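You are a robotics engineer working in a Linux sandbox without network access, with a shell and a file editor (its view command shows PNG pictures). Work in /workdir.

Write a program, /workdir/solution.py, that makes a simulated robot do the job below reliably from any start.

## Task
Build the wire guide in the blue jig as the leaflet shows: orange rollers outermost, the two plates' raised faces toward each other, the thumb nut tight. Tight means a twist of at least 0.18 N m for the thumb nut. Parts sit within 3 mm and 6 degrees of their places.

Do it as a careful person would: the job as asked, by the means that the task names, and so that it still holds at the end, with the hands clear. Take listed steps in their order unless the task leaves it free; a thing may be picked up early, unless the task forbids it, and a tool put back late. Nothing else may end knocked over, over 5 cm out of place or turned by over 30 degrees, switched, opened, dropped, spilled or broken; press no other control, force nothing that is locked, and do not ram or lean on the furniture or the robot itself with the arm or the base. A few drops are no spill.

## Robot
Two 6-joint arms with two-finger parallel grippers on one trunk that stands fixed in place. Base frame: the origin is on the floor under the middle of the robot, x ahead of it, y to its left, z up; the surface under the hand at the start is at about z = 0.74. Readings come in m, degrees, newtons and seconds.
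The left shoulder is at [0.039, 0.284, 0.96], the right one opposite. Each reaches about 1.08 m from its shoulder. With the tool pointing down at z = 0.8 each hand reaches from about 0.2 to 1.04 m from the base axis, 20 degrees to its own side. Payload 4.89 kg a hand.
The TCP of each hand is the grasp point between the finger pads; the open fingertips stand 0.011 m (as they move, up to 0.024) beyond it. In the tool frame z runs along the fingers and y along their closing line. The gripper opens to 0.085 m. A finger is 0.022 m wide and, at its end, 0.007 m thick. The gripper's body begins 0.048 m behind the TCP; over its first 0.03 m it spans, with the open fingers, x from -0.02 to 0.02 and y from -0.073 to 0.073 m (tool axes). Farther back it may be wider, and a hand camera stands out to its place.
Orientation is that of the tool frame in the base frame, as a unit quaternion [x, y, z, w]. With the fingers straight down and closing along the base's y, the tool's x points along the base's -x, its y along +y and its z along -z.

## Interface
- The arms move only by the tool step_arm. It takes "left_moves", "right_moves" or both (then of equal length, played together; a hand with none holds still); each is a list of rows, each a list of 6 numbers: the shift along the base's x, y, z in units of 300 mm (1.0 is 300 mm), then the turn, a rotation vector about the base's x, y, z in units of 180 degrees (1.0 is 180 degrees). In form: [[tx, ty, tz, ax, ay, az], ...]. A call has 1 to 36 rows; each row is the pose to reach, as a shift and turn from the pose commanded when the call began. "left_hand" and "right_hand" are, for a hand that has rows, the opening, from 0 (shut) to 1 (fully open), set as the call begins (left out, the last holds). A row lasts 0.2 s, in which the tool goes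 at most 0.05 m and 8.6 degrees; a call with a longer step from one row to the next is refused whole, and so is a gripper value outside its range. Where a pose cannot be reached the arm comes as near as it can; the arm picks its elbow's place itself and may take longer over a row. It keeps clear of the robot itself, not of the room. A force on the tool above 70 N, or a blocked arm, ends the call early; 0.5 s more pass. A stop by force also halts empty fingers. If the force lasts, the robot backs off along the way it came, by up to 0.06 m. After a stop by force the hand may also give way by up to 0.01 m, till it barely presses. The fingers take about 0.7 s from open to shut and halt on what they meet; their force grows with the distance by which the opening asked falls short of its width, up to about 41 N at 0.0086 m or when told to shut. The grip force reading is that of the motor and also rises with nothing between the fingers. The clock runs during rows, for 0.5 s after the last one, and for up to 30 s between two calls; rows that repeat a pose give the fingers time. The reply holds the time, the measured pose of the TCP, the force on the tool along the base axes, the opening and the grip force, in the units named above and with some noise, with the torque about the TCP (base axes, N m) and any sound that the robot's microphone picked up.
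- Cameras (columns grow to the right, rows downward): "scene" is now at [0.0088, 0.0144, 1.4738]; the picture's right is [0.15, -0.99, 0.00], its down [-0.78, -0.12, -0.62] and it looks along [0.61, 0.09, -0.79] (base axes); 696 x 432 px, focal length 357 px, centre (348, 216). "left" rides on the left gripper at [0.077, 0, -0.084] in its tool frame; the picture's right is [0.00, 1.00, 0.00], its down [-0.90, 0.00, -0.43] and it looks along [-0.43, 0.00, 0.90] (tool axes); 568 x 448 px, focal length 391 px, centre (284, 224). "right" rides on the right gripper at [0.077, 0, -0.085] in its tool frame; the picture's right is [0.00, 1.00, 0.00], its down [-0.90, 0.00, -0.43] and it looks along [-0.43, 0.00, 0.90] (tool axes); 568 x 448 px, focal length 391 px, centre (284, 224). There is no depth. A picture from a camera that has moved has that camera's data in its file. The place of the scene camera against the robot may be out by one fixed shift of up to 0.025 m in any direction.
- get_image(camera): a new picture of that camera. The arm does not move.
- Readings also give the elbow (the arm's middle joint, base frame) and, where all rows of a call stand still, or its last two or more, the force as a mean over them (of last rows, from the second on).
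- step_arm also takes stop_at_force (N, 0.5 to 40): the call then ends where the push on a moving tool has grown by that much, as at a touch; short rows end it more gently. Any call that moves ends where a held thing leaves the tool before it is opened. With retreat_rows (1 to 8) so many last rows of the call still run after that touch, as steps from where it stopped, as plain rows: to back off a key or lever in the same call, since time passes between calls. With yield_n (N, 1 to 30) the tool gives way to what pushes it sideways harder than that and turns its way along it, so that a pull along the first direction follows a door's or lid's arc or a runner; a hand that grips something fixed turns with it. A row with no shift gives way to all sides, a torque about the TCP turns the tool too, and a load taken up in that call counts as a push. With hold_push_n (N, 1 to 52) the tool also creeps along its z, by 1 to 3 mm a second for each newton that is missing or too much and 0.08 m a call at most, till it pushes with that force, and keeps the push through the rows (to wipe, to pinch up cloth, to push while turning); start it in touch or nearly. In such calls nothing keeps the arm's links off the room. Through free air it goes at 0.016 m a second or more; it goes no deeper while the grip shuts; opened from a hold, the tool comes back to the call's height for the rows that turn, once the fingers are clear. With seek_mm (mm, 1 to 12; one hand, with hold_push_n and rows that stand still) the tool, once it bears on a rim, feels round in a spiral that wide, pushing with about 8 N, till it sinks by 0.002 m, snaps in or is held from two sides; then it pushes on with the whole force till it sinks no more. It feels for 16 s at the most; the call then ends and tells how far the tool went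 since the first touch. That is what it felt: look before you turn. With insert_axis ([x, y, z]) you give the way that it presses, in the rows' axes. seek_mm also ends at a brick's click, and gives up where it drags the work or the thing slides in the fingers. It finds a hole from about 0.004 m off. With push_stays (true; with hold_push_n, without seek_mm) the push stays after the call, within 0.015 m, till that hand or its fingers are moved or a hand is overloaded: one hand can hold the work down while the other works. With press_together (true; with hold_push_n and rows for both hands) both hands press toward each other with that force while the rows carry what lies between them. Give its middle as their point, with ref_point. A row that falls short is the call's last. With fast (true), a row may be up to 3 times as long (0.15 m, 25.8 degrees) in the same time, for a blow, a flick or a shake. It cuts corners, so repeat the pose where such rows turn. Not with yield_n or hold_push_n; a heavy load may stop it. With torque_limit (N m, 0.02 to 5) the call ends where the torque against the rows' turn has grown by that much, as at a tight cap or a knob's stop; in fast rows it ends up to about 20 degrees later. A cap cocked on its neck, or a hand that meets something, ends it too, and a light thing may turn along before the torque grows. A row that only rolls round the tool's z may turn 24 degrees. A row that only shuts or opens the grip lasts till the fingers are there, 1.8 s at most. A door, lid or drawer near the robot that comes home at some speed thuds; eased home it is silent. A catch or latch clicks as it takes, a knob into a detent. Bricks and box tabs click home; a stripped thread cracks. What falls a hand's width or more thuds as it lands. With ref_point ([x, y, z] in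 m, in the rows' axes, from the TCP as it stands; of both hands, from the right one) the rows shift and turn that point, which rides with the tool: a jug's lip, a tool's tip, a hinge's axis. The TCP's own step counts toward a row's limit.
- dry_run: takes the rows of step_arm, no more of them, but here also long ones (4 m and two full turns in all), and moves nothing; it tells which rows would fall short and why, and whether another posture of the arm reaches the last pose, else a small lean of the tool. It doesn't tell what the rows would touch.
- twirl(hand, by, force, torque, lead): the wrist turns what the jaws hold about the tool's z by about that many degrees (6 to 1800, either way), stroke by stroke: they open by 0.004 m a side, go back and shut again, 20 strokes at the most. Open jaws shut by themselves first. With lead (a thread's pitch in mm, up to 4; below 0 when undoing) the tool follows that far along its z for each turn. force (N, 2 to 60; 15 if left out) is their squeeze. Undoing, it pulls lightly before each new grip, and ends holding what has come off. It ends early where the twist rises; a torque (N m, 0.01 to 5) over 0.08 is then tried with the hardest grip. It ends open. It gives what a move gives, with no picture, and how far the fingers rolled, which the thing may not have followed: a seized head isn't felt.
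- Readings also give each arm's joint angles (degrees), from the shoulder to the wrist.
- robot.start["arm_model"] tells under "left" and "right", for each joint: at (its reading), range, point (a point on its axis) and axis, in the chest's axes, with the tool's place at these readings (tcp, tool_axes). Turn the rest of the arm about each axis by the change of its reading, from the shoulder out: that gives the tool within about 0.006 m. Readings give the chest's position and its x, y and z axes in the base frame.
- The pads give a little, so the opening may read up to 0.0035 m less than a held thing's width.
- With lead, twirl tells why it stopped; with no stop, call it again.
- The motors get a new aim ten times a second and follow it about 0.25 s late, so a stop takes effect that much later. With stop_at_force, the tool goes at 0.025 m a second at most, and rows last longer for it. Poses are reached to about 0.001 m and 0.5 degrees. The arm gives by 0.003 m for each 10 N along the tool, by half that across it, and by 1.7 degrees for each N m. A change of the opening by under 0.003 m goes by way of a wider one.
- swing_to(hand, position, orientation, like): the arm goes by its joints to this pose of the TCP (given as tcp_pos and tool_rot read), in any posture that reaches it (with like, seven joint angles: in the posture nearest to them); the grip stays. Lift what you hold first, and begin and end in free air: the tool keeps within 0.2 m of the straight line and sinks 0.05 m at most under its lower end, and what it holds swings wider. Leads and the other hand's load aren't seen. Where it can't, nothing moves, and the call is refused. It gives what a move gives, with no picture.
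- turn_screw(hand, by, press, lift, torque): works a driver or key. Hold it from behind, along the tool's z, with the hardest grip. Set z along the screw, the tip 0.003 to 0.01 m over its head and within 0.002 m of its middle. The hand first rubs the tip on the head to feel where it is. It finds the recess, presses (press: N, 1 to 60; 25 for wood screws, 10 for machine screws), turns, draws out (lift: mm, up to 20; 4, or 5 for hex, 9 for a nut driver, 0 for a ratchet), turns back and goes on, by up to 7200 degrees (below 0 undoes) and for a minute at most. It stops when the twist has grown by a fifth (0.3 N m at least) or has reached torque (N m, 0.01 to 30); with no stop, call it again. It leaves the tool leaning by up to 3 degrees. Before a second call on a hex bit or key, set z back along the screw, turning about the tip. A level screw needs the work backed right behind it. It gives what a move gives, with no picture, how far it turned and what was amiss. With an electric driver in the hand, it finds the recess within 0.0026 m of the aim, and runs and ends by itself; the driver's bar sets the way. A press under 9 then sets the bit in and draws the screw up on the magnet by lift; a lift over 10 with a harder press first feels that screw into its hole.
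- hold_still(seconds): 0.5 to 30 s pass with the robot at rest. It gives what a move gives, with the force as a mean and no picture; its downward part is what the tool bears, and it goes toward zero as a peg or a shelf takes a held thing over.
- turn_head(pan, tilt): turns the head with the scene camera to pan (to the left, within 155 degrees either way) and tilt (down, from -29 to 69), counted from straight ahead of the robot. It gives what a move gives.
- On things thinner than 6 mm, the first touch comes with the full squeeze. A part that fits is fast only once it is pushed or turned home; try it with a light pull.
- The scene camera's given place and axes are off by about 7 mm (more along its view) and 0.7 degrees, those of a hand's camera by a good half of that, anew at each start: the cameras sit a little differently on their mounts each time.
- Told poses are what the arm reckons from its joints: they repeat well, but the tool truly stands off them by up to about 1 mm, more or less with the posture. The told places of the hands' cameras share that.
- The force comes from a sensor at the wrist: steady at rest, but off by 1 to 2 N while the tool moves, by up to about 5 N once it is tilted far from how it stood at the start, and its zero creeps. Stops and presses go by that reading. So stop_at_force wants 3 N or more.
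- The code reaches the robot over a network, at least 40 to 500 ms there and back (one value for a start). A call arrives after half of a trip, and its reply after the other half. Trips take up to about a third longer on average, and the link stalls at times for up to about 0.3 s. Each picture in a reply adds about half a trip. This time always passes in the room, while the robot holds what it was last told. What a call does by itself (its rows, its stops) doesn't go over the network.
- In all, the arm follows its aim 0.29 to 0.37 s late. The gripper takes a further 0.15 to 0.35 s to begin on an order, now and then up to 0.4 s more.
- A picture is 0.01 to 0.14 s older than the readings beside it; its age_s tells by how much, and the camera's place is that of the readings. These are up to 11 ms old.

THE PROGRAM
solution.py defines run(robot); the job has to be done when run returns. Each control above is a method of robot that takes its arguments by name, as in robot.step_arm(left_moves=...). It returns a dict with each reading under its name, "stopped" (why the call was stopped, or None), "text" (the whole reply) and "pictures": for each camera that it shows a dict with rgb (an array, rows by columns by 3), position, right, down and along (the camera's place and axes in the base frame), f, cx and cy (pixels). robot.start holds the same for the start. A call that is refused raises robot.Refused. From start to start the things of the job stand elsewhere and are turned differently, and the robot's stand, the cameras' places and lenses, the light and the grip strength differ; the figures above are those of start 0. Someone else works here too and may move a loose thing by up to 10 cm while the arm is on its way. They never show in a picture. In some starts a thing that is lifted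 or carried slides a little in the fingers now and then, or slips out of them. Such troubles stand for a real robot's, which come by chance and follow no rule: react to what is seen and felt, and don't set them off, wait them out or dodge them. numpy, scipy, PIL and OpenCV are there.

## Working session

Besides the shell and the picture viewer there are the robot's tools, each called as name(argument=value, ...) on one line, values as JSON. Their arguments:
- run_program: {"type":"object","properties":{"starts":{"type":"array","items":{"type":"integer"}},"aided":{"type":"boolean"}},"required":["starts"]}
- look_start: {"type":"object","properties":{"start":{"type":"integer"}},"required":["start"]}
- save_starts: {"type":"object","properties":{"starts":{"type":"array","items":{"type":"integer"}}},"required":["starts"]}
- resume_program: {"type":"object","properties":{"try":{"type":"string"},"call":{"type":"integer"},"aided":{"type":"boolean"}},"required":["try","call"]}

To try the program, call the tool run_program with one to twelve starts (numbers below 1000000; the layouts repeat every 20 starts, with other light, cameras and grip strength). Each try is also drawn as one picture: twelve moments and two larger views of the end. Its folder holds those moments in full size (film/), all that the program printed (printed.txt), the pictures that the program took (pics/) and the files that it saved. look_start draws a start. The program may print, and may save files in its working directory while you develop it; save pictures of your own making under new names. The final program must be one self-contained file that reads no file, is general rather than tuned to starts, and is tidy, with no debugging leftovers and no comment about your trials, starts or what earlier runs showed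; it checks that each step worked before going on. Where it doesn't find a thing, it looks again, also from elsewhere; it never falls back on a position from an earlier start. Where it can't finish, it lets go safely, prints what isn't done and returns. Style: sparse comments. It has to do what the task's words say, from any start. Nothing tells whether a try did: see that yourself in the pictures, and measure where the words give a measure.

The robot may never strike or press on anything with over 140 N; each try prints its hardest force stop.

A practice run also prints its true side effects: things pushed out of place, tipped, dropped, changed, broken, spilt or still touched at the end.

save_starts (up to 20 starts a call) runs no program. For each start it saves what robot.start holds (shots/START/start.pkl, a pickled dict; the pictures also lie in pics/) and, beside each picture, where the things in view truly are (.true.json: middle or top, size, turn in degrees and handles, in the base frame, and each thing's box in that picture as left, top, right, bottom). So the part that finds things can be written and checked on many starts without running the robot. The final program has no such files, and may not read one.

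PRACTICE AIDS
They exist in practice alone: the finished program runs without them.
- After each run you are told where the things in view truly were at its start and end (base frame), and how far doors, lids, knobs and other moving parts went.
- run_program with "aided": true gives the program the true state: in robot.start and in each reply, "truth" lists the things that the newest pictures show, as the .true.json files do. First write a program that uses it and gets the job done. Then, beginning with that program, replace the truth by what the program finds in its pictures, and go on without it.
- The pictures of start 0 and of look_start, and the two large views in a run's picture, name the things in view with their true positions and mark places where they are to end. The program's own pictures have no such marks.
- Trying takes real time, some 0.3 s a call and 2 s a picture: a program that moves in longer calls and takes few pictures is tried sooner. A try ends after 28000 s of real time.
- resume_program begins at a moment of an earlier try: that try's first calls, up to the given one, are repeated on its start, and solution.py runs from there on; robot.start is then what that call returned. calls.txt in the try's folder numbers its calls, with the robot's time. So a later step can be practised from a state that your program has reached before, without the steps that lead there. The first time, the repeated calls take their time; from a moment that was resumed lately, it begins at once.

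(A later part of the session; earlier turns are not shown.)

View /workdir/tmp/scenes0.png

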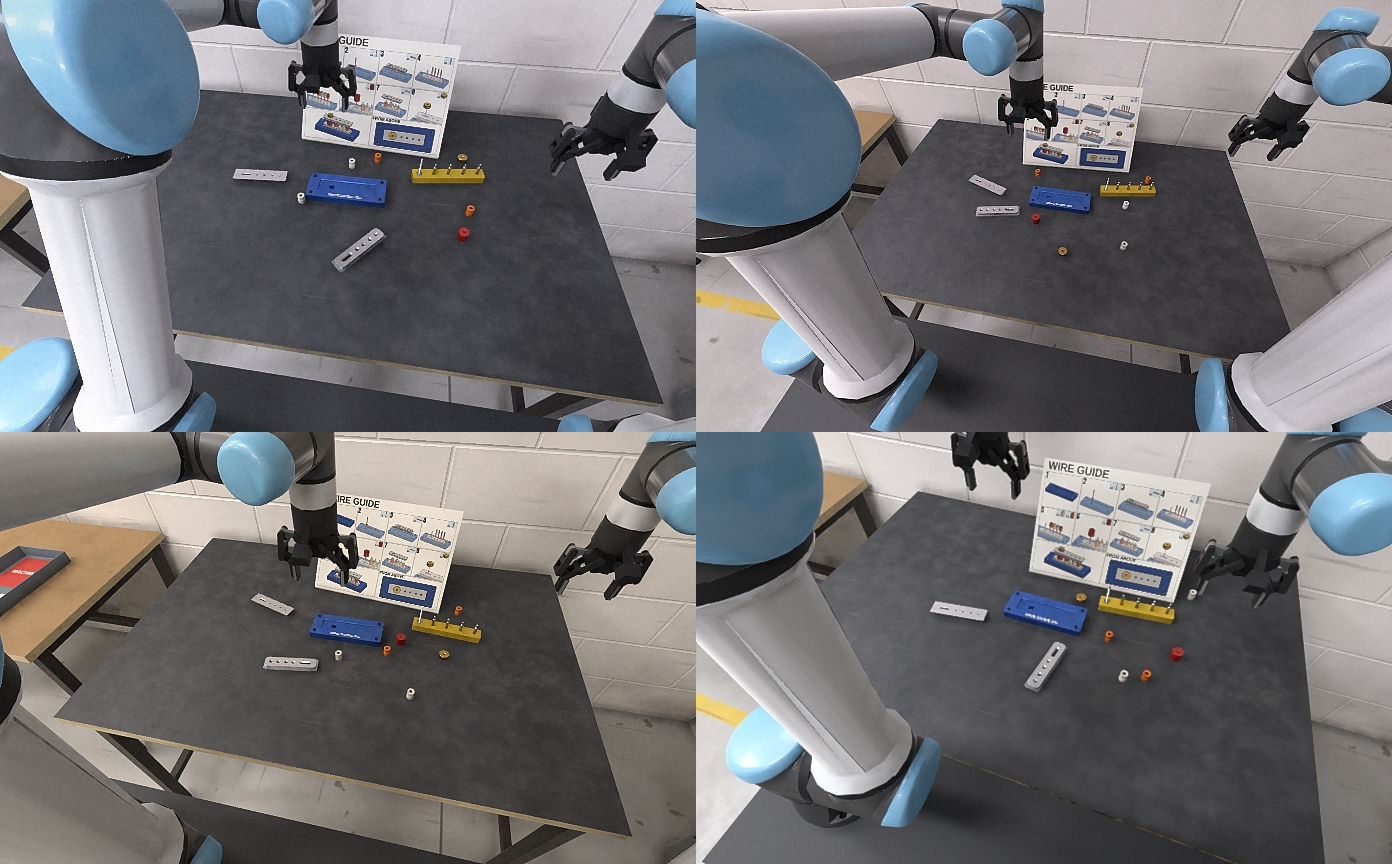

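View /workdir/tmp/scenes4.png

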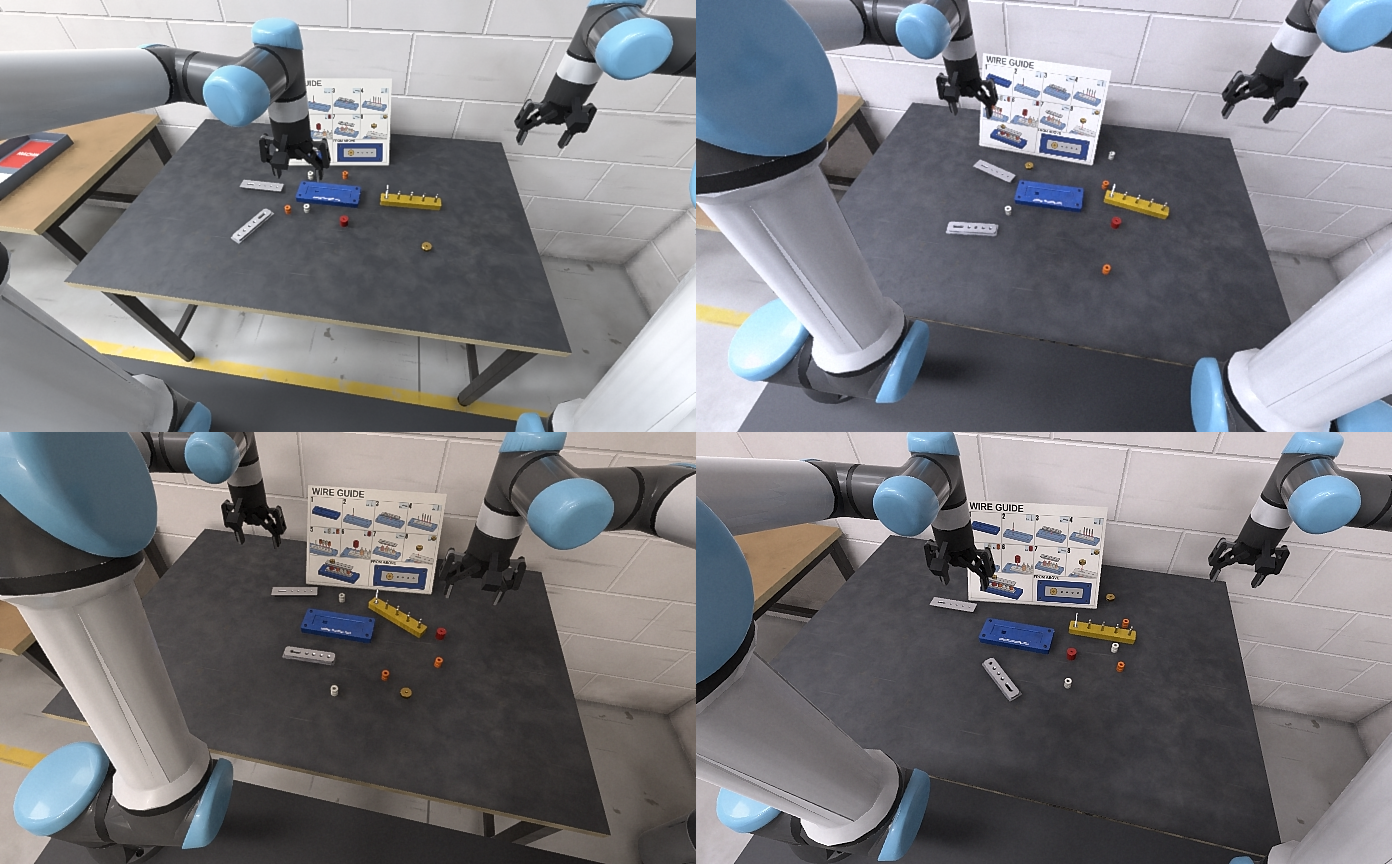

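```bash
cd /workdir; python3 -c "
from PIL import Image
import json,pickle
W=Image.new('RGB',(696*3,432*4))
for i in range(12):
    W.paste(Image.open(f'shots/{8+i}/pics/000_scene.png'),((i%3)*696,(i//3)*432))
W.save(f'tmp/scenesB.png')
for s in range(20):
    th={}
    for c in ['scene','left','right']:
        d=json.load(open(f'shots/{s}/pics/000_{c}.true.json'))
        for t in d['things']: th[(t['name'],tuple(t['centre']))]=t
    st=pickle.load(open(f'shots/{s}/start.pkl','rb'))
    print('---',s,st['left_tcp_pos'],st['right_tcp_pos'],st['chest position'],st['head pan, tilt'],[ (c,p['f'],p['rgb'].shape) for c,p in st['pictures'].items()])
    print('   ', '; '.join(f\"{t['name'][:6]} {t['centre'][0]},{t['centre'][1]},{t['foot_top_z'][0]} {t['yaw']:.0f}\" for t in th.values() if t['name'] in('leaflet','axle stand','rail plate')))
"
```

```text
--- 0 [0.6976, 0.1868, 0.9869] [0.5389, -0.3256, 1.0031] [-0.0, -0.0, 0.9602] [8.6, 51.7] [('scene', 357.3, (432, 696, 3)), ('right', 391.1, (448, 568, 3)), ('left', 391.1, (448, 568, 3))]
    rail p 0.48,0.072,0.74 -39; rail p 0.68,0.378,0.74 -86; leafle 0.94,0.086,0.74 -94; axle s 0.752,-0.14,0.74 -82
--- 1 [0.5975, 0.167, 1.054] [0.6483, -0.3986, 1.034] [0.0, 0.0001, 0.9601] [10.5, 51.1] [('scene', 276.0, (432, 696, 3)), ('right', 391.1, (448, 568, 3)), ('left', 391.1, (448, 568, 3))]
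    rail p 0.573,0.284,0.74 103; rail p 0.684,0.357,0.74 -110; axle s 0.749,-0.156,0.74 -79; leafle 0.941,0.054,0.74 -86
--- 2 [0.5266, 0.1922, 1.0732] [0.6395, -0.3286, 1.0314] [-0.0001, 0.0002, 0.96] [11.7, 48.5] [('scene', 339.5, (432, 696, 3)), ('right', 391.1, (448, 568, 3)), ('left', 391.1, (448, 568, 3))]
    rail p 0.555,0.306,0.74 98; rail p 0.774,0.44,0.74 -109; axle s 0.767,-0.108,0.74 -96
--- 3 [0.6001, 0.3388, 1.0827] [0.5433, -0.1385, 1.0065] [-0.0001, -0.0, 0.96] [18.8, 53.5] [('scene', 357.7, (432, 696, 3)), ('right', 391.1, (448, 568, 3)), ('left', 391.1, (448, 568, 3))]
    rail p 0.455,0.172,0.74 169; rail p 0.536,0.449,0.74 -83; axle s 0.702,0.006,0.74 -85; leafle 0.859,0.127,0.74 -88
--- 4 [0.5262, 0.1928, 1.0287] [0.6876, -0.3532, 1.0621] [0.0001, 0.0001, 0.9599] [8.5, 47.4] [('scene', 307.0, (432, 696, 3)), ('right', 391.1, (448, 568, 3)), ('left', 391.1, (448, 568, 3))]
    rail p 0.594,0.39,0.74 154; rail p 0.768,0.42,0.74 -90; axle s 0.764,-0.095,0.74 -89
--- 5 [0.6442, 0.2993, 1.0063] [0.668, -0.3654, 1.0659] [0.0, -0.0002, 0.96] [9.0, 54.4] [('scene', 292.3, (432, 696, 3)), ('right', 391.1, (448, 568, 3)), ('left', 391.1, (448, 568, 3))]
    rail p 0.451,0.286,0.74 -84; rail p 0.687,0.282,0.74 -110; leafle 0.892,0.155,0.74 -94; axle s 0.623,-0.194,0.74 -101
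--- 6 [0.6648, 0.3804, 1.0048] [0.5463, -0.1259, 1.0269] [0.0002, -0.0001, 0.9599] [12.2, 50.5] [('scene', 329.4, (432, 696, 3)), ('right', 391.1, (448, 568, 3)), ('left', 391.1, (448, 568, 3))]
    rail p 0.536,0.234,0.74 -88; rail p 0.778,0.353,0.74 -78; axle s 0.734,0.013,0.74 -120; leafle 0.947,0.13,0.74 -85
--- 7 [0.5332, 0.3171, 0.9964] [0.6918, -0.289, 0.9906] [0.0, 0.0, 0.96] [12.0, 50.9] [('scene', 321.6, (432, 696, 3)), ('right', 391.1, (448, 568, 3)), ('left', 391.1, (448, 568, 3))]
    rail p 0.457,0.232,0.74 49; rail p 0.692,0.465,0.74 -90; axle s 0.68,-0.015,0.74 -90; leafle 0.853,0.233,0.74 -82
--- 8 [0.6852, 0.3942, 1.0784] [0.6147, -0.1932, 0.9954] [0.0001, -0.0, 0.9601] [12.1, 46.7] [('scene', 312.5, (432, 696, 3)), ('right', 391.1, (448, 568, 3)), ('left', 391.1, (448, 568, 3))]
    rail p 0.558,0.231,0.74 159; rail p 0.667,0.459,0.74 -75; axle s 0.776,0.001,0.74 -90; leafle 0.956,0.308,0.74 -92
--- 9 [0.5508, 0.3044, 1.018] [0.5481, -0.2353, 1.0018] [0.0, 0.0, 0.9601] [17.7, 46.5] [('scene', 318.8, (432, 696, 3)), ('right', 391.1, (448, 568, 3)), ('left', 391.1, (448, 568, 3))]
    rail p 0.549,0.31,0.74 -70; rail p 0.672,0.438,0.74 -129; axle s 0.839,-0.045,0.74 -89
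--- 10 [0.5205, 0.208, 1.0713] [0.5137, -0.2243, 1.0393] [0.0, 0.0001, 0.9599] [15.7, 46.9] [('scene', 328.6, (432, 696, 3)), ('right', 391.1, (448, 568, 3)), ('left', 391.1, (448, 568, 3))]
    rail p 0.552,0.415,0.74 147; rail p 0.78,0.393,0.74 -116; axle s 0.767,-0.099,0.74 -89
--- 11 [0.5804, 0.2744, 1.0717] [0.6697, -0.3154, 0.991] [0.0, 0.0, 0.9601] [6.6, 50.8] [('scene', 295.4, (432, 696, 3)), ('right', 391.1, (448, 568, 3)), ('left', 391.1, (448, 568, 3))]
    rail p 0.52,0.35,0.74 -128; rail p 0.667,0.371,0.74 -64; axle s 0.633,-0.049,0.74 -77; leafle 0.877,0.168,0.74 -95
--- 12 [0.6627, 0.2052, 0.9801] [0.6502, -0.3491, 1.0461] [-0.0001, -0.0001, 0.96] [5.2, 52.8] [('scene', 313.3, (432, 696, 3)), ('right', 391.1, (448, 568, 3)), ('left', 391.1, (448, 568, 3))]
    rail p 0.468,0.316,0.74 -78; rail p 0.574,0.33,0.74 -80; leafle 0.862,0.046,0.74 -92; axle s 0.644,-0.088,0.74 -91
--- 13 [0.5898, 0.3256, 0.9906] [0.5779, -0.1665, 1.0737] [-0.0002, 0.0, 0.96] [23.6, 52.4] [('scene', 293.1, (432, 696, 3)), ('right', 391.1, (448, 568, 3)), ('left', 391.1, (448, 568, 3))]
    rail p 0.429,0.448,0.74 -47; rail p 0.571,0.481,0.74 -68; leafle 0.871,0.275,0.74 -94; axle s 0.606,-0.001,0.74 -93
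--- 14 [0.6965, 0.2954, 0.9985] [0.5917, -0.1938, 1.0443] [-0.0, -0.0, 0.9599] [28.6, 41.5] [('scene', 299.3, (432, 696, 3)), ('right', 391.1, (448, 568, 3)), ('left', 391.1, (448, 568, 3))]
    rail p 0.594,0.39,0.74 -34; rail p 0.807,0.37,0.74 -106; leafle 0.996,0.11,0.74 -84; axle s 0.783,-0.029,0.74 -71
--- 15 [0.6662, 0.1682, 1.0207] [0.6586, -0.3658, 1.0091] [0.0001, -0.0001, 0.9601] [3.4, 47.4] [('scene', 290.5, (432, 696, 3)), ('right', 391.1, (448, 568, 3)), ('left', 391.1, (448, 568, 3))]
    rail p 0.547,0.235,0.74 -90; rail p 0.627,0.357,0.74 -105; axle s 0.808,-0.146,0.74 -107; leafle 0.991,0.055,0.74 -89
--- 16 [0.5396, 0.1514, 1.0501] [0.6137, -0.338, 1.0775] [0.0, -0.0, 0.96] [11.4, 54.0] [('scene', 284.4, (432, 696, 3)), ('right', 391.1, (448, 568, 3)), ('left', 391.1, (448, 568, 3))]
    rail p 0.378,0.255,0.74 47; rail p 0.539,0.396,0.74 -109; axle s 0.671,-0.147,0.74 -87; leafle 0.862,0.184,0.74 -86
--- 17 [0.6679, 0.2158, 1.0155] [0.5831, -0.3586, 1.0658] [-0.0, -0.0001, 0.9602] [19.4, 38.2] [('scene', 303.5, (432, 696, 3)), ('right', 391.1, (448, 568, 3)), ('left', 391.1, (448, 568, 3))]
    rail p 0.84,0.356,0.74 -91; rail p 0.706,0.35,0.74 -119; leafle 1.019,0.127,0.74 -91; axle s 0.729,-0.151,0.74 -91
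--- 18 [0.5346, 0.1655, 1.0365] [0.6316, -0.2343, 1.0268] [-0.0, -0.0, 0.9598] [10.7, 47.0] [('scene', 268.0, (432, 696, 3)), ('right', 391.1, (448, 568, 3)), ('left', 391.1, (448, 568, 3))]
    rail p 0.576,0.324,0.74 -161; rail p 0.75,0.422,0.74 -57; axle s 0.714,-0.098,0.74 -106
--- 19 [0.5881, 0.3026, 1.0166] [0.6475, -0.2962, 1.055] [0.0001, 0.0002, 0.9599] [3.3, 51.4] [('scene', 355.9, (432, 696, 3)), ('right', 391.1, (448, 568, 3)), ('left', 391.1, (448, 568, 3))]
    rail p 0.504,0.256,0.74 173; rail p 0.755,0.365,0.74 -90; axle s 0.765,-0.125,0.74 -83; leafle 0.926,0.091,0.74 -96
```

View /workdir/tmp/scenesB.png

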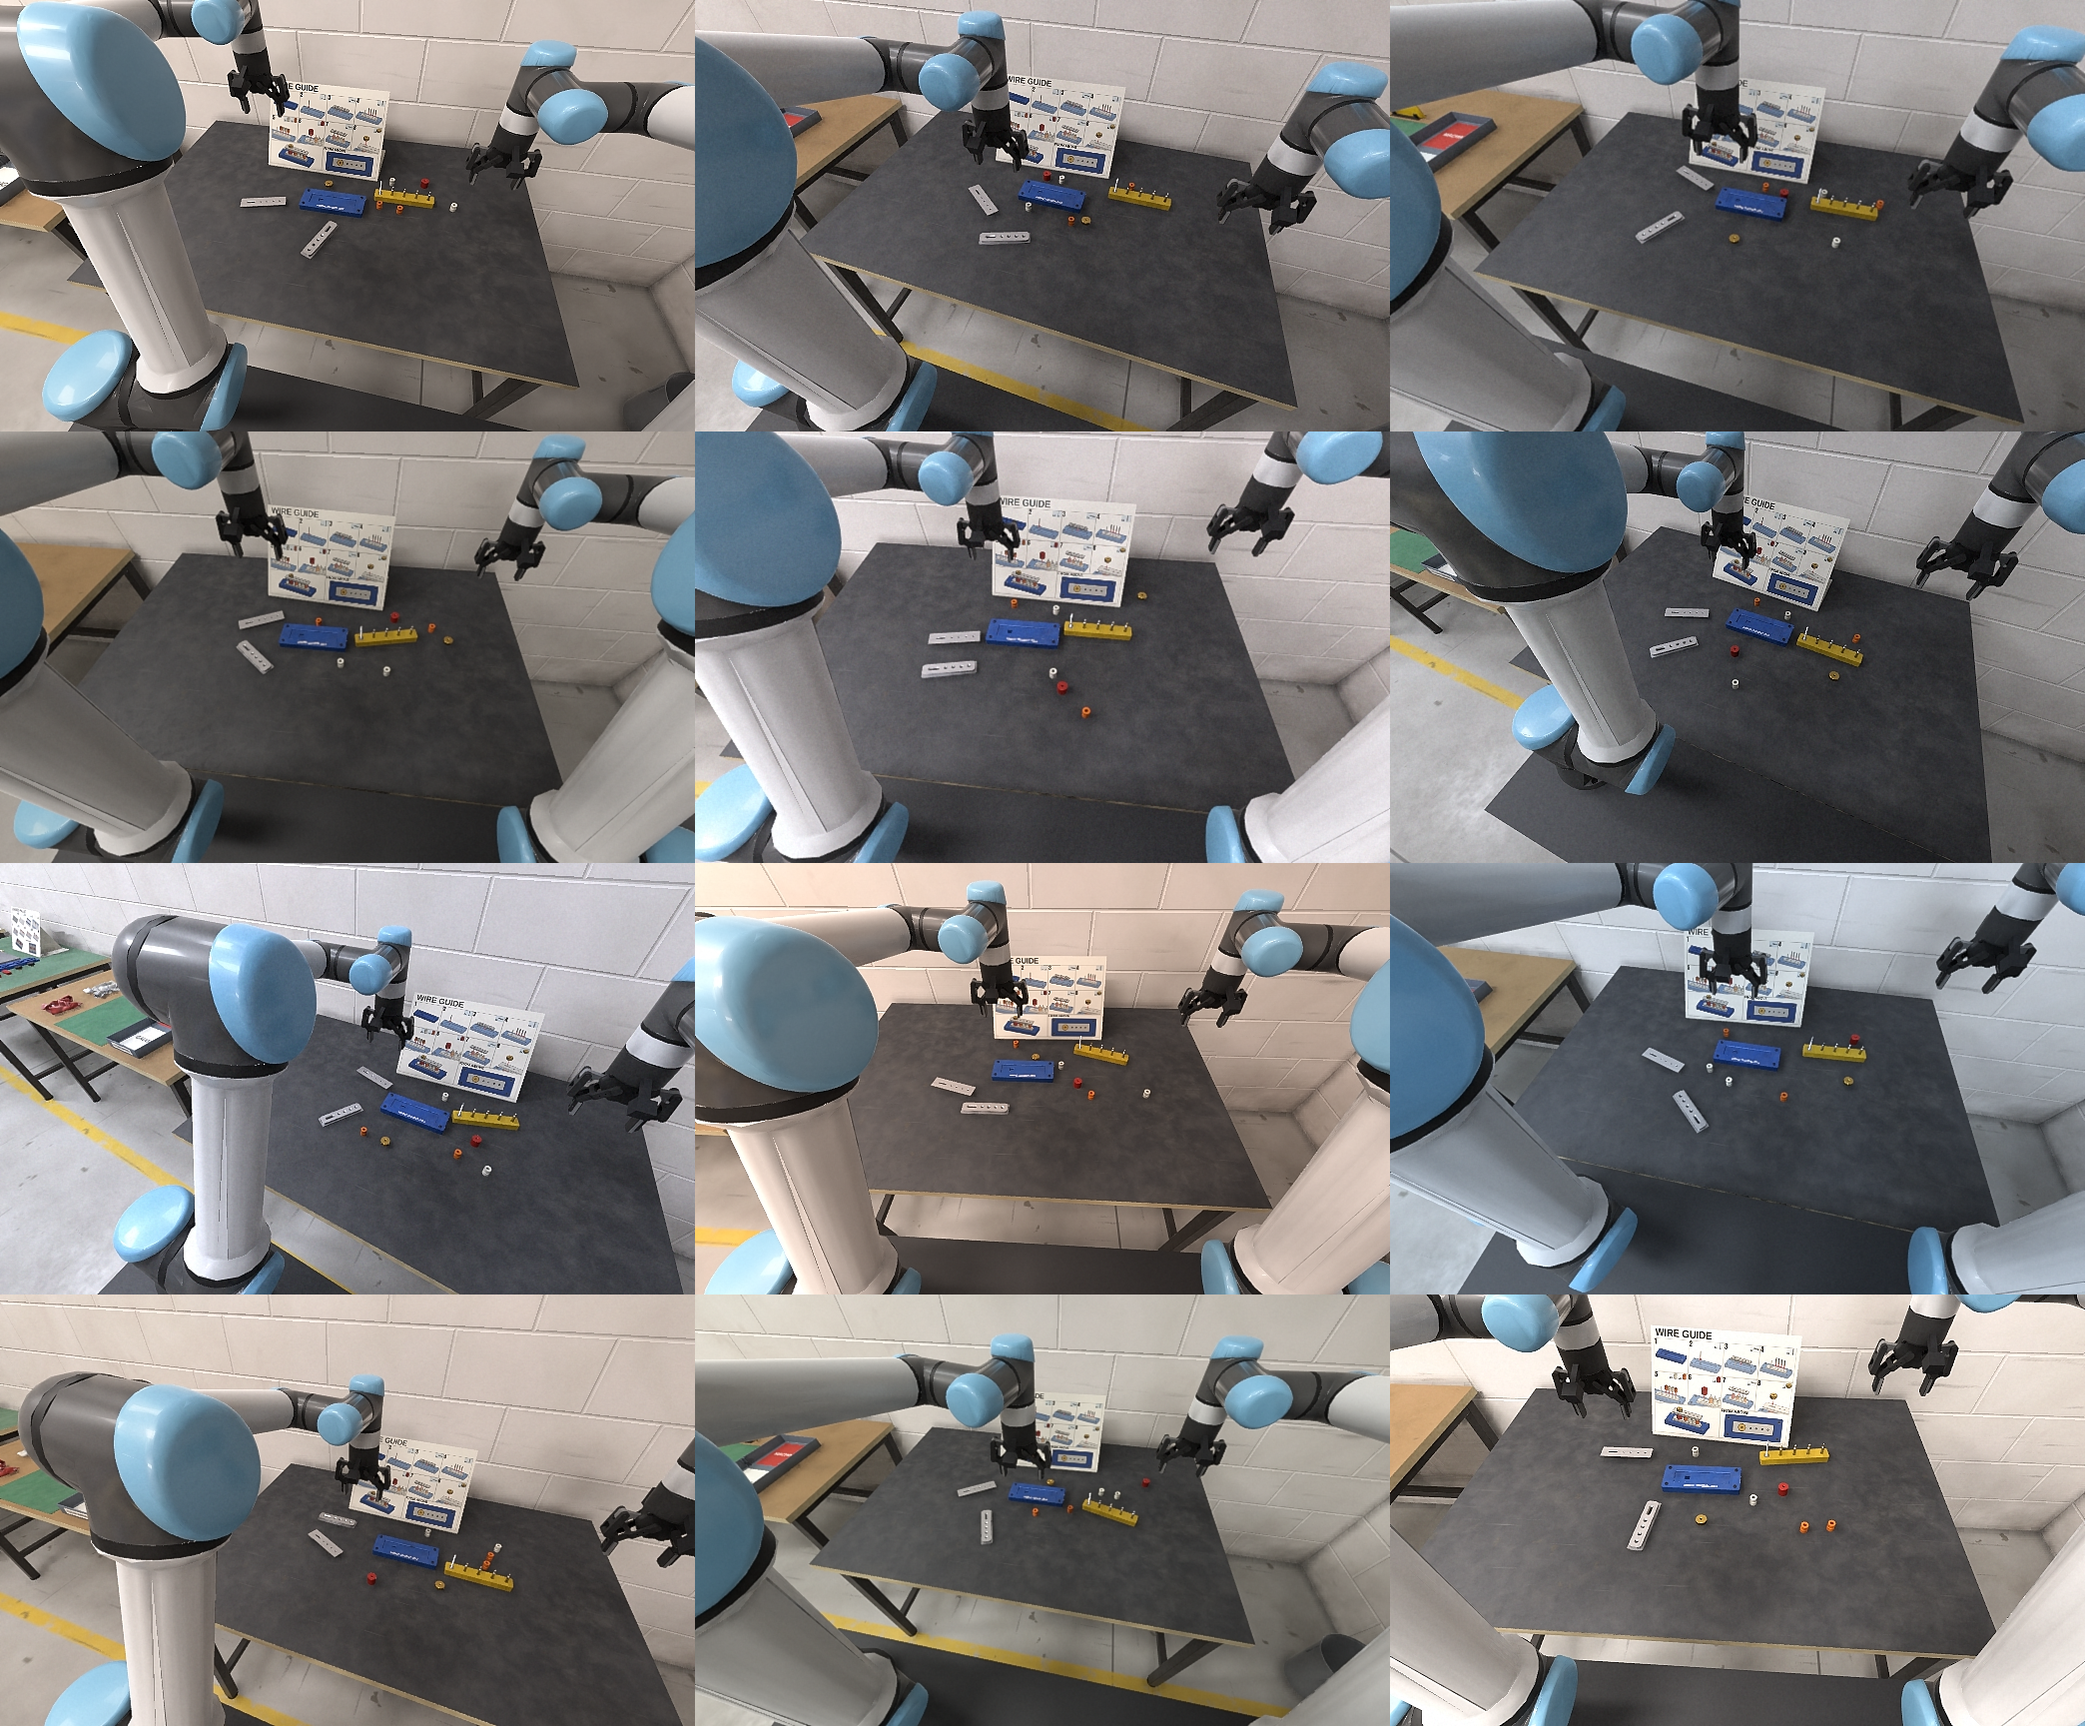

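```bash
cd /workdir; mkdir -p dev; cat > dev/base.py <<'EOF'
import numpy as np, pickle
from scipy.spatial.transform import Rotation as Rot

DOWN = Rot.from_quat([0, 1, 0, 0])
def down(yaw=0.0, pitch=0.0, roll=0.0):
    return Rot.from_euler('z', yaw, degrees=True) * Rot.from_euler('y', -pitch, degrees=True) * Rot.from_euler('x', roll, degrees=True) * DOWN

class Arm:
    def __init__(s, robot, side):
        s.r, s.side = robot, side
        s.last = robot.start
        s.p = np.array(robot.start[side + '_tcp_pos'], float)
        s.R = Rot.from_quat(robot.start[side + '_tool_rot'])
    def rows(s, p, R, step=0.045, astep=8.0):
        d = np.asarray(p) - s.p
        rv = (R * s.R.inv()).as_rotvec()
        n = int(max(1, np.ceil(np.linalg.norm(d) / step), np.ceil(np.degrees(np.linalg.norm(rv)) / astep)))
        return [list(np.r_[d * k / n / 0.3, rv * k / n / np.pi]) for k in range(1, n + 1)]
    def go(s, p=None, R=None, hand=None, step=0.045, hold=0, **kw):
        p = s.p if p is None else np.asarray(p, float)
        R = s.R if R is None else R
        rows = s.rows(p, R, step)
        rows += [rows[-1]] * hold
        a = {s.side + '_moves': rows}
        if hand is not None: a[s.side + '_hand'] = hand
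        s.last = s.r.step_arm(**a, **kw)
        if s.last['stopped']:
            print('stopped', s.last['stopped'])
            s.p = np.array(s.last[s.side + '_tcp_pos']); s.R = Rot.from_quat(s.last[s.side + '_tool_rot'])
        else:
            s.p, s.R = p.copy(), R
        return s.last
    def pic(s):
        return s.r.get_image(camera=s.side)
EOF
cat dev/base.py > solution.py; cat >> solution.py <<'EOF'

def run(robot):
    L = Arm(robot, 'left')
    print(robot.start.get('truth'))
    r = L.go([0.66, 0.086, 0.98], down(0, 35))
    print(r.keys()); print(r['text']); print(list(r['pictures']))
    r = L.pic(); print(r.keys()); print(r['text'])
    for y, z in [(0.19, 1.0), (-0.02, 1.0), (-0.02, 0.9), (0.19, 0.9)]:
        L.go([0.78, y, z], down(0, 40)); L.pic()
    L.go([0.66, 0.15, 0.92], down(0))
    L.go([0.66, 0.13, 0.80], down(0)); L.pic()
    L.go([0.66, 0.13, 0.85], down(0)); 
    L.go([0.68, 0.378, 0.82], down(0)); L.pic()
    L.go([0.48, 0.072, 0.82], down(-39+90)); L.pic()
    L.go([0.48, 0.072, 0.88], down(0))
    L.go([0.72, -0.10, 0.86], down(0)); L.pic()
    L.go([0.70, -0.10, 0.83], down(0, 40)); L.pic()
    L.go([0.70, -0.10, 0.9], down(0, 0))
EOF
```

```text
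(no output)
```

run_program(starts=[0], aided=true)

```text
start 0: the program ran to its end; ended at 26 s after 24 calls; force stops 0; side effects: none; picture: runs/002_start0/film.png
truly, at the start (base frame, m): square head bolt middle [0.741, -0.061, 0.783], turned -82.0 degrees; rail plate middle [0.48, 0.072, 0.746], turned -39.0 degrees; rail plate middle [0.68, 0.378, 0.746], turned -86.0 degrees; axle pin middle [0.746, -0.101, 0.769], turned -82.0 degrees; orange roller middle [0.631, -0.194, 0.752], turned 94.0 degrees; white roller middle [0.611, 0.244, 0.752], turned 40.0 degrees; axle pin middle [0.758, -0.18, 0.769], turned -82.0 degrees; white roller middle [0.762, 0.13, 0.752], turned -55.0 degrees; axle pin middle [0.764, -0.219, 0.769], turned -82.0 degrees; orange roller middle [0.795, 0.059, 0.752], turned 30.0 degrees; spacer middle [0.552, -0.173, 0.753], turned -125.0 degrees; thumb nut middle [0.831, -0.184, 0.748], turned -77.0 degrees; leaflet middle [0.94, 0.086, 0.873], turned -94.0 degrees; axle stand middle [0.752, -0.14, 0.75], turned -82.0 degrees
truly, at the end (base frame, m): square head bolt middle [0.741, -0.061, 0.783], turned -82.0 degrees; rail plate middle [0.48, 0.072, 0.746], turned -39.0 degrees; axle pin middle [0.746, -0.101, 0.769], turned -82.0 degrees; orange roller middle [0.631, -0.194, 0.752], turned 94.0 degrees; axle pin middle [0.752, -0.14, 0.769], turned -82.0 degrees; axle pin middle [0.758, -0.18, 0.769], turned -82.0 degrees; axle pin middle [0.764, -0.219, 0.769], turned -82.0 degrees; orange roller middle [0.795, 0.059, 0.752], turned 30.0 degrees; spacer middle [0.552, -0.173, 0.753], turned -125.0 degrees; thumb nut middle [0.831, -0.184, 0.748], turned -77.0 degrees; axle stand middle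 [0.752, -0.14, 0.75], turned -82.0 degrees; leaflet middle [0.94, 0.086, 0.873], turned -94.0 degrees
024], 'yaw': 40.0, 'tilt': 0, 'foot_top_z': [0.74, 0.764]}, {'name': 'axle pin', 'centre': [0.758, -0.18, 0.769], 'size': [0.008, 0.008, 0.05], 'yaw': -82.0, 'tilt': 0, 'foot_top_z': [0.744, 0.794]}, {'name': 'white roller', 'centre': [0.762, 0.13, 0.752], 'size': [0.018, 0.017, 0.024], 'yaw': -55.0, 'tilt': 0, 'foot_top_z': [0.74, 0.764]}, {'name': 'axle pin', 'centre': [0.764, -0.219, 0.769], 'size': [0.008, 0.008, 0.05], 'yaw': -82.0, 'tilt': 0, 'foot_top_z': [0.744, 0.794]}, {'name': 'orange roller', 'centre': [0.795, 0.059, 0.752], 'size': [0.018, 0.017, 0.024], 'yaw': 30.0, 'tilt': 0, 'foot_top_z': [0.74, 0.764]}, {'name': 'spacer', 'centre': [0.552, -0.173, 0.753], 'size': [0.026, 0.025, 0.026], 'yaw': -125.0, 'tilt': 0, 'foot_top_z': [0.74, 0.766]}, {'name': 'thumb nut', 'centre': [0.831, -0.184, 0.748], 'size': [0.027, 0.026, 0.016], 'yaw': -77.0, 'tilt': 0, 'foot_top_z': [0.74, 0.756]}, {'name': 'leaflet', 'centre': [0.94, 0.086, 0.873], 'size': [0.42, 0.193, 0.265], 'yaw': -94.0, 'tilt': 0, 'foot_top_z': [0.74, 1.005]}, {'name': 'axle stand', 'centre': [0.752, -0.14, 0.75], 'size': [0.196, 0.036, 0.02], 'yaw': -82.0, 'tilt': 0, 'foot_top_z': [0.74, 0.76]}]
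dict_keys(['stopped', 'text', 't', 'left_tcp_pos', 'left_tool_rot', 'left_contact_force', 'left_moment', 'left_opening', 'left_gripper_force', 'left_joint angles', 'left_elbow', 'right_tcp_pos', 'right_tool_rot', 'right_contact_force', 'right_moment', 'right_opening', 'right_gripper_force', 'right_joint angles', 'right_elbow', "left joints allow a turn about the tool's z of", 'chest position', 'chest axes', 'head pan, tilt', 'truth', 'pictures'])
t: 1.7
left_tcp_pos: [0.6602, 0.086, 0.98]
left_tool_rot: [-0.001, 0.953, 0.002, 0.302]
left_contact_force: [0.4, 0.3, 0.0]
left_moment: [-0.02, 0.01, -0.11]
left_opening: 0.0853
left_gripper_force: 0.0
left_joint angles: [22.4, 21.3, 0.0, 105.0, 159.3, 102.9, 18.7]
left_elbow: [0.1999, 0.355, 1.3558]
right_tcp_pos: [0.5389, -0.3256, 1.0031]
right_tool_rot: [0.0, 1.0, 0.0, 0.0]
right_contact_force: [0.0, 0.2, 0.4]
right_moment: [-0.04, 0.03, 0.02]
right_opening: 0.0853
right_gripper_force: 0.1
right_joint angles: [-4.8, 0.4, 0.0, 110.5, 110.9, 90.0, -4.8]
right_elbow: [0.064, -0.4129, 1.3851]
left joints allow a turn about the tool's z of: [190.0, -150.0]
chest position: [-0.0, -0.0, 0.9602]
chest axes: [[1.0, 0.0, 0.0], [0.0, 1.0, 0.0], [0.0, 0.0, 1.0]]
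head pan, tilt: [8.6, 51.7]
[]
dict_keys(['stopped', 'text', 'taken', 'truth', 'pictures'])
taken
```

```bash
cd /workdir; ls runs/002_start0 runs/002_start0/*/; cat runs/002_start0/calls.txt | head -40
```

```text
runs/002_start0:
calls.txt
film
film.png
pics
printed.txt
solution.py

runs/002_start0/film/:
00_0s.png
01_0s.png
02_5s.png
03_5s.png
04_10s.png
05_10s.png
06_18s.png
07_18s.png
08_24s.png
09_24s.png
10_26s.png
11_26s.png

runs/002_start0/pics/:
000_left.json
000_left.png
000_right.json
000_right.png
000_scene.json
000_scene.png
002_left.json
002_left.png
004_left.json
004_left.png
007_left.json
007_left.png
009_left.json
009_left.png
011_left.json
011_left.png
015_left.json
015_left.png
018_left.json
018_left.png
021_left.json
021_left.png
024_left.json
024_left.png
027_left.json
027_left.png
1 1.7 s step_arm
2 1.8 s get_image
3 3.3 s step_arm
4 3.4 s get_image
5 5.3 s step_arm
6 5.4 s get_image
7 6.7 s step_arm
8 6.8 s get_image
9 8.5 s step_arm
10 8.6 s get_image
11 10.3 s step_arm
12 11.7 s step_arm
13 11.7 s get_image
14 12.9 s step_arm
15 14.8 s step_arm
16 14.9 s get_image
17 17.5 s step_arm
18 17.6 s get_image
19 19.8 s step_arm
20 21.9 s step_arm
21 21.9 s get_image
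22 23.7 s step_arm
23 23.7 s get_image
24 25.5 s step_arm
```

View /workdir/runs/002_start0/film.png

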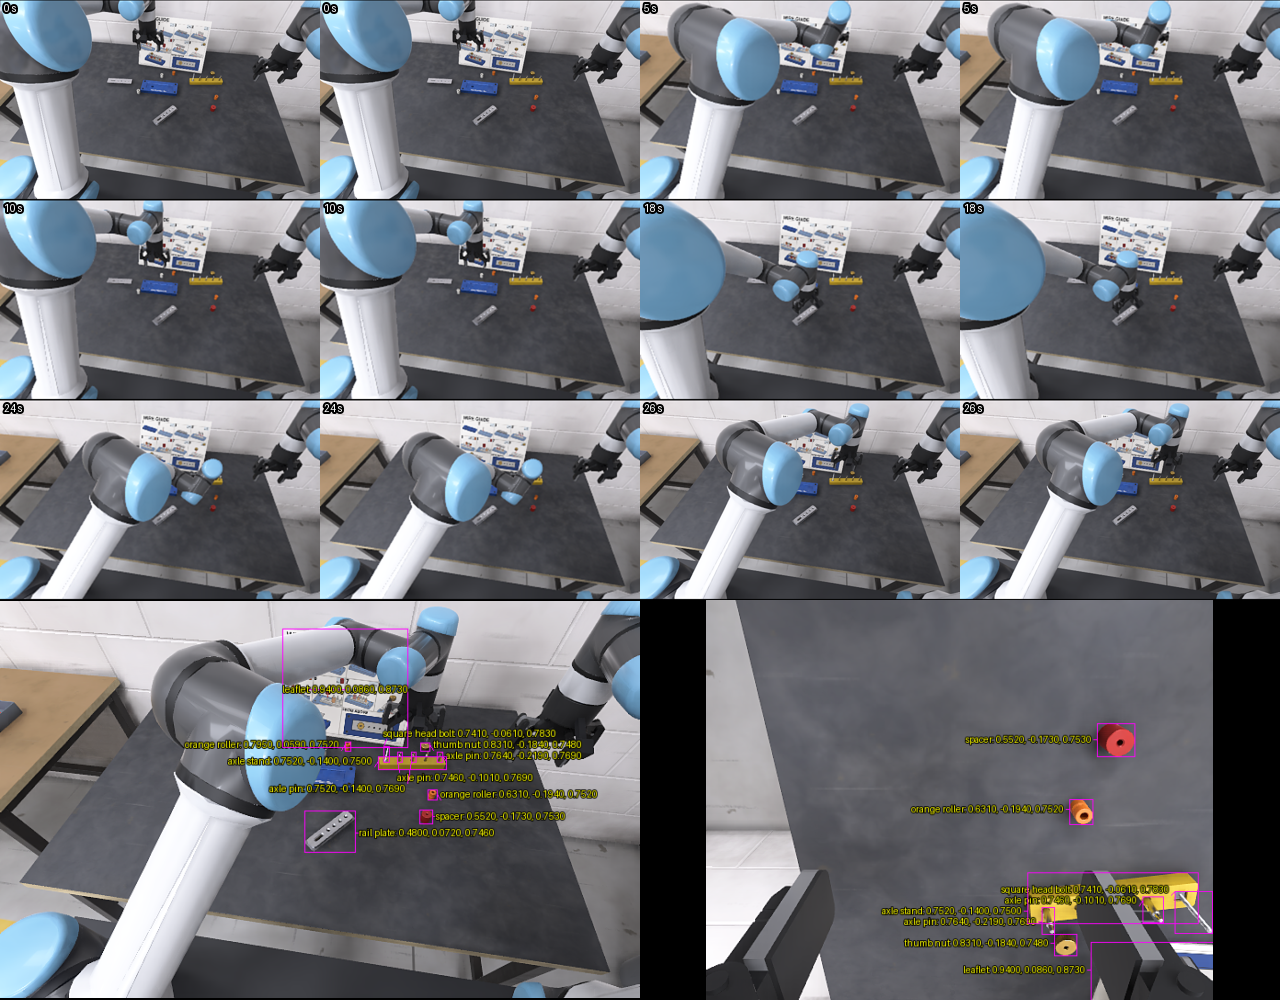

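```bash
cd /workdir; cat > dev/mont.py <<'EOF'
import sys
from PIL import Image, ImageDraw
def mont(files,out,cols=2,scale=1.0,rot=False,crop=None):
    ims=[Image.open(f).convert('RGB') for f in files]
    if crop: ims=[i.crop(crop) for i in ims]
    if rot: ims=[i.rotate(180) for i in ims]
    ims=[i.resize((int(i.width*scale),int(i.height*scale)),Image.LANCZOS) for i in ims]
    w=max(i.width for i in ims);h=max(i.height for i in ims)
    W=Image.new('RGB',(w*cols,h*((len(ims)+cols-1)//cols)))
    for k,i in enumerate(ims):
        ImageDraw.Draw(i).text((2,2),'/'.join(files[k].split('/')[-3::2]),fill=(255,255,0))
        W.paste(i,((k%cols)*w,(k//cols)*h))
    W.save(out)
if __name__=='__main__':
    import argparse
    a=argparse.ArgumentParser();a.add_argument('out');a.add_argument('files',nargs='+');a.add_argument('-c',type=int,default=2);a.add_argument('-s',type=float,default=1);a.add_argument('-r',action='store_true');a.add_argument('--crop',type=int,nargs=4)
    a=a.parse_args();mont(a.files,a.out,a.c,a.s,a.r,a.crop)
EOF
cd runs/002_start0/pics; python3 /workdir/dev/mont.py /workdir/tmp/a.png 002_left.png -c 1 -s 2.2 -r; python3 /workdir/dev/mont.py /workdir/tmp/b.png 004_left.png 007_left.png 011_left.png 009_left.png -s 1.6 -r;  python3 /workdir/dev/mont.py /workdir/tmp/c.png 015_left.png 018_left.png 021_left.png 024_left.png 027_left.png -s 1.4 -r
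```

```text
(no output)
```

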